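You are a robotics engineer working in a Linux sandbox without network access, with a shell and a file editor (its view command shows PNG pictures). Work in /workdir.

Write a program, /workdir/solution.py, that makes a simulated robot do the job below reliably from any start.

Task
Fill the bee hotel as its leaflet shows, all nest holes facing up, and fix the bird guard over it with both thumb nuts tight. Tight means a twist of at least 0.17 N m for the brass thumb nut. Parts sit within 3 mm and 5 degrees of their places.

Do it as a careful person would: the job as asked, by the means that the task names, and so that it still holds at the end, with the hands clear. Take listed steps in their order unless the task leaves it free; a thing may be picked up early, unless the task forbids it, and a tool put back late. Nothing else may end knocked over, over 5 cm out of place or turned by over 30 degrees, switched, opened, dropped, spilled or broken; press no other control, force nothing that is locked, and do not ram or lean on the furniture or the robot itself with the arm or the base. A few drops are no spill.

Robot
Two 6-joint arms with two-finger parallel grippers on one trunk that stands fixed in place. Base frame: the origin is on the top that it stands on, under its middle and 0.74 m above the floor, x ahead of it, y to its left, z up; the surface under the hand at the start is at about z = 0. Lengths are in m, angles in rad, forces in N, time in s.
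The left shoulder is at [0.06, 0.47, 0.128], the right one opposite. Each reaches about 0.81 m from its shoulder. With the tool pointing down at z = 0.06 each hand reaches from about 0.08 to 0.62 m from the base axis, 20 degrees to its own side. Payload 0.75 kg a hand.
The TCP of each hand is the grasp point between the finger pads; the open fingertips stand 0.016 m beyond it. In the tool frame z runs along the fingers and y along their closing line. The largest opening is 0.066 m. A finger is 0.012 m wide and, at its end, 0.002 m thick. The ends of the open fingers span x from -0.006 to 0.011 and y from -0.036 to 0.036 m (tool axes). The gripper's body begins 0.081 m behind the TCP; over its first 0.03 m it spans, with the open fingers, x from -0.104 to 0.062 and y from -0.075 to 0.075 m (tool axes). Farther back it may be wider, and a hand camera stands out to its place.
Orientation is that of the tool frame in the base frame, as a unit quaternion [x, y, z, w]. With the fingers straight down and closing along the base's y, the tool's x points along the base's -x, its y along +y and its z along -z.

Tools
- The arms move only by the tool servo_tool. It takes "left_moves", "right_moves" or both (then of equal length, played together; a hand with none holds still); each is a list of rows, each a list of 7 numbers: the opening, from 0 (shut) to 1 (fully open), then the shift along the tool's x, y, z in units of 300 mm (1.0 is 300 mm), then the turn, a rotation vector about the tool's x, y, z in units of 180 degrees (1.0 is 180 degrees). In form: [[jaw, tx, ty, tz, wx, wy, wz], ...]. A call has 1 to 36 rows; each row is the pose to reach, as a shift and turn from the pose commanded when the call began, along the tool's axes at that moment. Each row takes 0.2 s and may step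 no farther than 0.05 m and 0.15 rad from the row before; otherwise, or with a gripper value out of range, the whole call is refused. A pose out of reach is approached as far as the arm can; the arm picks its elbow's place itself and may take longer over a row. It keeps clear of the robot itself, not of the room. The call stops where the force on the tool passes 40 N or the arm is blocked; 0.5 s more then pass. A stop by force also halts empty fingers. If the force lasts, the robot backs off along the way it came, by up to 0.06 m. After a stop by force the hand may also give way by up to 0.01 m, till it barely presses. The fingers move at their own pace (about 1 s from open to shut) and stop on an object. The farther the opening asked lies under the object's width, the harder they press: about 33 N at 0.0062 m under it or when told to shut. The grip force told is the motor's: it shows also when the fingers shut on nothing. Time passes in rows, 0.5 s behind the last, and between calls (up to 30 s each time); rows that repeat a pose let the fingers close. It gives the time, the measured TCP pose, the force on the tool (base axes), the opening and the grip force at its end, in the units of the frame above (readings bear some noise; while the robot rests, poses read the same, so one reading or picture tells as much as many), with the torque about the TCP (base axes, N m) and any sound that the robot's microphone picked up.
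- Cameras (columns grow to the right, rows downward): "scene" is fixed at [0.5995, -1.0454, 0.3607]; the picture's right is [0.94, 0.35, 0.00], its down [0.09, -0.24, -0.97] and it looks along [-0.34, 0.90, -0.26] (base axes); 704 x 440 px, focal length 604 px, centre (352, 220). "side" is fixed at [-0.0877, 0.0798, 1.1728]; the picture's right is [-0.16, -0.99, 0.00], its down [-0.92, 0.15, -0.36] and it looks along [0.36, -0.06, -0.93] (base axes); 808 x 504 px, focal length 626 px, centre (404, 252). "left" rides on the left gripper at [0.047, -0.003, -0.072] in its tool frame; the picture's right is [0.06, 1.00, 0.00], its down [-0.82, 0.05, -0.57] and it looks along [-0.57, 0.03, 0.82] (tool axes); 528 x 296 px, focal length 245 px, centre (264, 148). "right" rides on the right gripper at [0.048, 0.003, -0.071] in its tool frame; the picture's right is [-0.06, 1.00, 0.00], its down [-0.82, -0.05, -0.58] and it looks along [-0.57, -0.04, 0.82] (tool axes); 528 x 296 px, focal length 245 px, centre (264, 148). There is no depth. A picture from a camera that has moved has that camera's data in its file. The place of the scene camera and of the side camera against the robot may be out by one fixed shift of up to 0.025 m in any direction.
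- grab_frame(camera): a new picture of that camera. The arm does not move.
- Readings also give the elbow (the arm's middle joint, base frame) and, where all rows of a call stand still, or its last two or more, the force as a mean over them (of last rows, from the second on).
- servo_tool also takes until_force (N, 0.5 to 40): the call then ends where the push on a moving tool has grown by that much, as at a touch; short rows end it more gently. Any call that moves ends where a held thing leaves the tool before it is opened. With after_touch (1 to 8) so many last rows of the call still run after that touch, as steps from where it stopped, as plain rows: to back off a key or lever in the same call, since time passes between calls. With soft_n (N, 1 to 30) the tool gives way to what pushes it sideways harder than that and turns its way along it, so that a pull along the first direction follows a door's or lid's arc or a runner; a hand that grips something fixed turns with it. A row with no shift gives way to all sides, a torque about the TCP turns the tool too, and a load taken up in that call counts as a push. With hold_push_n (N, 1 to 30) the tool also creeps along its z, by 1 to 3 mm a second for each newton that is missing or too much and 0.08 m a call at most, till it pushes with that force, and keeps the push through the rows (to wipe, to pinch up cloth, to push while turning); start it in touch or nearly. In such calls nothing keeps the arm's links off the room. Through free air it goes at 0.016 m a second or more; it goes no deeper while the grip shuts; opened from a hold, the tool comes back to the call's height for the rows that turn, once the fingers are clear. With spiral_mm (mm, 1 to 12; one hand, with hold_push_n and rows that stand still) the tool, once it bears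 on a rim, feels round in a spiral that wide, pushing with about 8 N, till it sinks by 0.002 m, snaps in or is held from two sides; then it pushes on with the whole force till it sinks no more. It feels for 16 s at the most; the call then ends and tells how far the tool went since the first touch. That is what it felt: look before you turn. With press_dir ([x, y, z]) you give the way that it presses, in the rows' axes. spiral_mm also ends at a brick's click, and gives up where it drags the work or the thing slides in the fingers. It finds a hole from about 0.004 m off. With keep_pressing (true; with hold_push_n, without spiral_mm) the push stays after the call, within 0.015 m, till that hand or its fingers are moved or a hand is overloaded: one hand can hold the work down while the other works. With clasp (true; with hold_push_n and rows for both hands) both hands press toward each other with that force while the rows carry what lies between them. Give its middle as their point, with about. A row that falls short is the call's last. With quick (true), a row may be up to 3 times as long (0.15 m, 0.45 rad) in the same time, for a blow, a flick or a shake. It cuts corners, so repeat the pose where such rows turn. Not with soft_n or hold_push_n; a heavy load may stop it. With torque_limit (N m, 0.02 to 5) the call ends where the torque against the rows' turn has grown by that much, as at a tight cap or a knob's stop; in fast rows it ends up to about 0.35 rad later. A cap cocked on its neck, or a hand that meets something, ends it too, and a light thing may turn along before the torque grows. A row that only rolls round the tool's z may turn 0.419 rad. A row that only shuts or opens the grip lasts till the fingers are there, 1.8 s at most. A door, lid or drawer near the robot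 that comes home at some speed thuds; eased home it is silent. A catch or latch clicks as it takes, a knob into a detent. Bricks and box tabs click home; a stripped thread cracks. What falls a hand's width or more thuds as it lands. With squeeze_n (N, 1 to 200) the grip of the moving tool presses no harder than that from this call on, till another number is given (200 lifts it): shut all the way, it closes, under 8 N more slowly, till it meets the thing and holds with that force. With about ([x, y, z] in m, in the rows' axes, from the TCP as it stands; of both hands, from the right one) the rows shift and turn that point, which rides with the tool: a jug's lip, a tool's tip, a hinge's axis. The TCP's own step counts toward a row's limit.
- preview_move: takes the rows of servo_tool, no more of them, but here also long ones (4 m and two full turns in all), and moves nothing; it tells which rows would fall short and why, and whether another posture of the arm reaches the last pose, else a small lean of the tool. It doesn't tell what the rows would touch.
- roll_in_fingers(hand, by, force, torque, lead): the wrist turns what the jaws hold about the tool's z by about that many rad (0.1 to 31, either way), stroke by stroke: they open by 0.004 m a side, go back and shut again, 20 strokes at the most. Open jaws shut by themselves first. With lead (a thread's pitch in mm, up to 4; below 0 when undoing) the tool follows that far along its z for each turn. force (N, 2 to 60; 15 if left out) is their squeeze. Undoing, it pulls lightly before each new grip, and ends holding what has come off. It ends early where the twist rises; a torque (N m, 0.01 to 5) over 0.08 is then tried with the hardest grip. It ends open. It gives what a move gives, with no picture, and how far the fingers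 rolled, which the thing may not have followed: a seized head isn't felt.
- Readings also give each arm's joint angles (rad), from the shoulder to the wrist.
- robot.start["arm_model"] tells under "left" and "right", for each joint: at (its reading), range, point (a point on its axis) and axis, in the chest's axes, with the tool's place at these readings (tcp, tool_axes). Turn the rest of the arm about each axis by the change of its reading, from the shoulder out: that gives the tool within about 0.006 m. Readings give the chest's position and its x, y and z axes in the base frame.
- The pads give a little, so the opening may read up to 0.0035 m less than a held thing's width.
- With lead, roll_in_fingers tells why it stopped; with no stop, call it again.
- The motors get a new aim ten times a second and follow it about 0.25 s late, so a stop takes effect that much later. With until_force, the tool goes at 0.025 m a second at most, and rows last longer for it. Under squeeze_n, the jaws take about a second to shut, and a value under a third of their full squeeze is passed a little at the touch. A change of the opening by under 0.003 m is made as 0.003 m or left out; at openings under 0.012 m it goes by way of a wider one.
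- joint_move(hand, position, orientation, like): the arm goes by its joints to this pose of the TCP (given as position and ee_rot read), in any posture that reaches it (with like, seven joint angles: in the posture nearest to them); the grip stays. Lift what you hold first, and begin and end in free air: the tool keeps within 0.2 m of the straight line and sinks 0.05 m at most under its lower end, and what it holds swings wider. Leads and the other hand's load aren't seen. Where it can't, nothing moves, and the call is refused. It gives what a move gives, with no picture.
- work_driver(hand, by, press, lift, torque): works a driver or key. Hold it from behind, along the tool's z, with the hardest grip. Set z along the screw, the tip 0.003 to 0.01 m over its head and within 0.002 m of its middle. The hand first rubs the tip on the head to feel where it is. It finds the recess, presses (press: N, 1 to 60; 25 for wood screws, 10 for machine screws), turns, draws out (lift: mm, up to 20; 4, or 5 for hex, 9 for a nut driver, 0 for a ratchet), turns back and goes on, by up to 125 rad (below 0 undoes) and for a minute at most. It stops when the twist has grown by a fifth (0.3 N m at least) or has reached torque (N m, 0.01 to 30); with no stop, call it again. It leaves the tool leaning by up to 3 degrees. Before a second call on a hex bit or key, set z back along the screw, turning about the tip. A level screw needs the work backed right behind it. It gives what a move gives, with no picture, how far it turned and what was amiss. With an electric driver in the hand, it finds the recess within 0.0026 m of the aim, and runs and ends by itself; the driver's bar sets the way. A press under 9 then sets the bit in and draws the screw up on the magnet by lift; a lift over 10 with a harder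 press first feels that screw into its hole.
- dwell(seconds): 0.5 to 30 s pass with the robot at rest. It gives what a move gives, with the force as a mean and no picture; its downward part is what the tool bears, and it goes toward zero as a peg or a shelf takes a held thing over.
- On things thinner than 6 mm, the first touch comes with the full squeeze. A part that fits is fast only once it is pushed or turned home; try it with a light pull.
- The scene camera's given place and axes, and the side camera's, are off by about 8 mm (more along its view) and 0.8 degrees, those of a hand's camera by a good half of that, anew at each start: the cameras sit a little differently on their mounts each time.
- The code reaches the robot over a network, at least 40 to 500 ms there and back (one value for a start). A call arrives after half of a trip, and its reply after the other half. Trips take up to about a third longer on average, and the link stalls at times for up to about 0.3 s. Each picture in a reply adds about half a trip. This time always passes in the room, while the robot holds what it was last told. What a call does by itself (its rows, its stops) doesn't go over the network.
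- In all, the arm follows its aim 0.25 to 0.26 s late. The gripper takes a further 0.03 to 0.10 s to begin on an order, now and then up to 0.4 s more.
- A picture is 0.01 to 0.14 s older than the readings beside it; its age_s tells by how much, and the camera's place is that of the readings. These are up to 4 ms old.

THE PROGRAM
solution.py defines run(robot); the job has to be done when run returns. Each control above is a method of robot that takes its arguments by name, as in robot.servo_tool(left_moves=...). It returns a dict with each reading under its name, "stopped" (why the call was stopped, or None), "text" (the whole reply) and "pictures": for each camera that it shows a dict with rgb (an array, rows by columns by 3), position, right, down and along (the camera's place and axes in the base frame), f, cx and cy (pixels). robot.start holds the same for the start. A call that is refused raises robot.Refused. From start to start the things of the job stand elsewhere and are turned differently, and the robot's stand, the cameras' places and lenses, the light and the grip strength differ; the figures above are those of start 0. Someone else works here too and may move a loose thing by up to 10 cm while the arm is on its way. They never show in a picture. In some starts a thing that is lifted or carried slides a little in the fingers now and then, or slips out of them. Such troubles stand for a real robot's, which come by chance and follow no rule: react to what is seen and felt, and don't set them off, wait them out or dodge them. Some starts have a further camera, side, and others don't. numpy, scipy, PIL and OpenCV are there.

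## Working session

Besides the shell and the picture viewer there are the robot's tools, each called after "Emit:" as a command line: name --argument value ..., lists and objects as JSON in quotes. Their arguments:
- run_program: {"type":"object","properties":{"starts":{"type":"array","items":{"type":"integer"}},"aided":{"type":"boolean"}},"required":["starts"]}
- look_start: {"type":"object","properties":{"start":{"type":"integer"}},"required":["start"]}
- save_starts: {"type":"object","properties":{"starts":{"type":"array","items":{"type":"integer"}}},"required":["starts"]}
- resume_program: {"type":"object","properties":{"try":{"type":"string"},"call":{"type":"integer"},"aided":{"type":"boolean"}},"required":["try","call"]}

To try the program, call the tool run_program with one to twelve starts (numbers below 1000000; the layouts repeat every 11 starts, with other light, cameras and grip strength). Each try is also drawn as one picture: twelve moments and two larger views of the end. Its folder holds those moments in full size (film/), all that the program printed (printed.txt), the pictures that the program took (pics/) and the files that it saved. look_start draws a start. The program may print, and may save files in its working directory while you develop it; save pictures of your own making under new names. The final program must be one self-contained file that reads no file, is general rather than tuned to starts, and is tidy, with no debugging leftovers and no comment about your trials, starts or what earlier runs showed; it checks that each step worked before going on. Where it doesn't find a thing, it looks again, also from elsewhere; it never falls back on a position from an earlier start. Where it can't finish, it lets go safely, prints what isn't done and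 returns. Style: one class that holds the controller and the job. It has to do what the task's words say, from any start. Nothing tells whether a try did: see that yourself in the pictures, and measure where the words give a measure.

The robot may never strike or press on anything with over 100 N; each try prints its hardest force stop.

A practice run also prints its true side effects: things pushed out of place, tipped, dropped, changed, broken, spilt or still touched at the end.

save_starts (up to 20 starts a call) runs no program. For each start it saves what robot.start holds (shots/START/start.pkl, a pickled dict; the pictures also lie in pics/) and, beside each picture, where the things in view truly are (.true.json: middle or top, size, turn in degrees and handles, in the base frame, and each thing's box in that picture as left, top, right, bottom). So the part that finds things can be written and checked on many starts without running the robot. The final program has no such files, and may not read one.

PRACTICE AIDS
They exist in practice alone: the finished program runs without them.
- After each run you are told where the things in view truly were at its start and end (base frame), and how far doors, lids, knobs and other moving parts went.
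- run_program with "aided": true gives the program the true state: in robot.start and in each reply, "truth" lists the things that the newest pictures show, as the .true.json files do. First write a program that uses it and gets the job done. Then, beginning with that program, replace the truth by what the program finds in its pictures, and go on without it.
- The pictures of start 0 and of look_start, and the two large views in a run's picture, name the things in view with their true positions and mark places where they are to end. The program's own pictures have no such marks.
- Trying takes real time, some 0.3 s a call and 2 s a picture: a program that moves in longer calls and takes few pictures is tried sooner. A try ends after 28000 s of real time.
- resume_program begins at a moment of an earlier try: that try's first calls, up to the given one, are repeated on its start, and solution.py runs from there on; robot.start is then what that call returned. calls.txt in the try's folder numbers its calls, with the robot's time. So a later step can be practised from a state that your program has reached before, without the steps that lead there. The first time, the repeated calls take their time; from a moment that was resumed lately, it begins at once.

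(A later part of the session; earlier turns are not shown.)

View /workdir/v/endC.png

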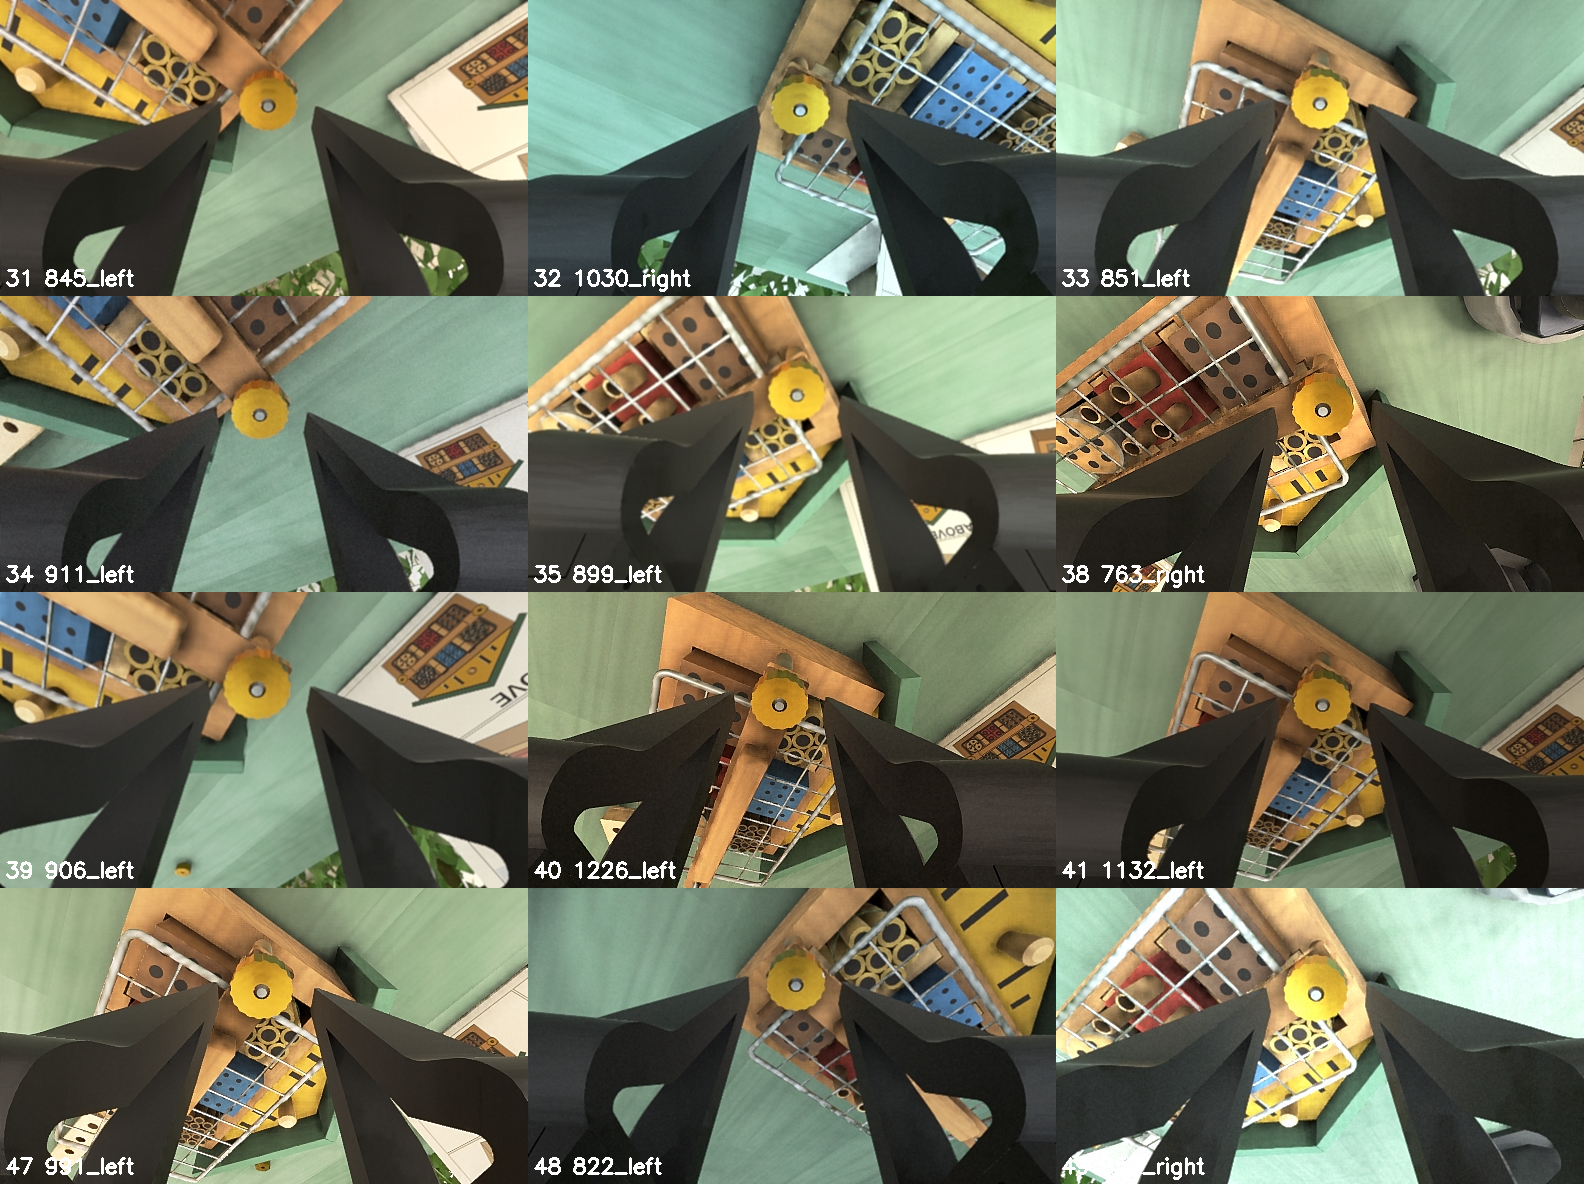

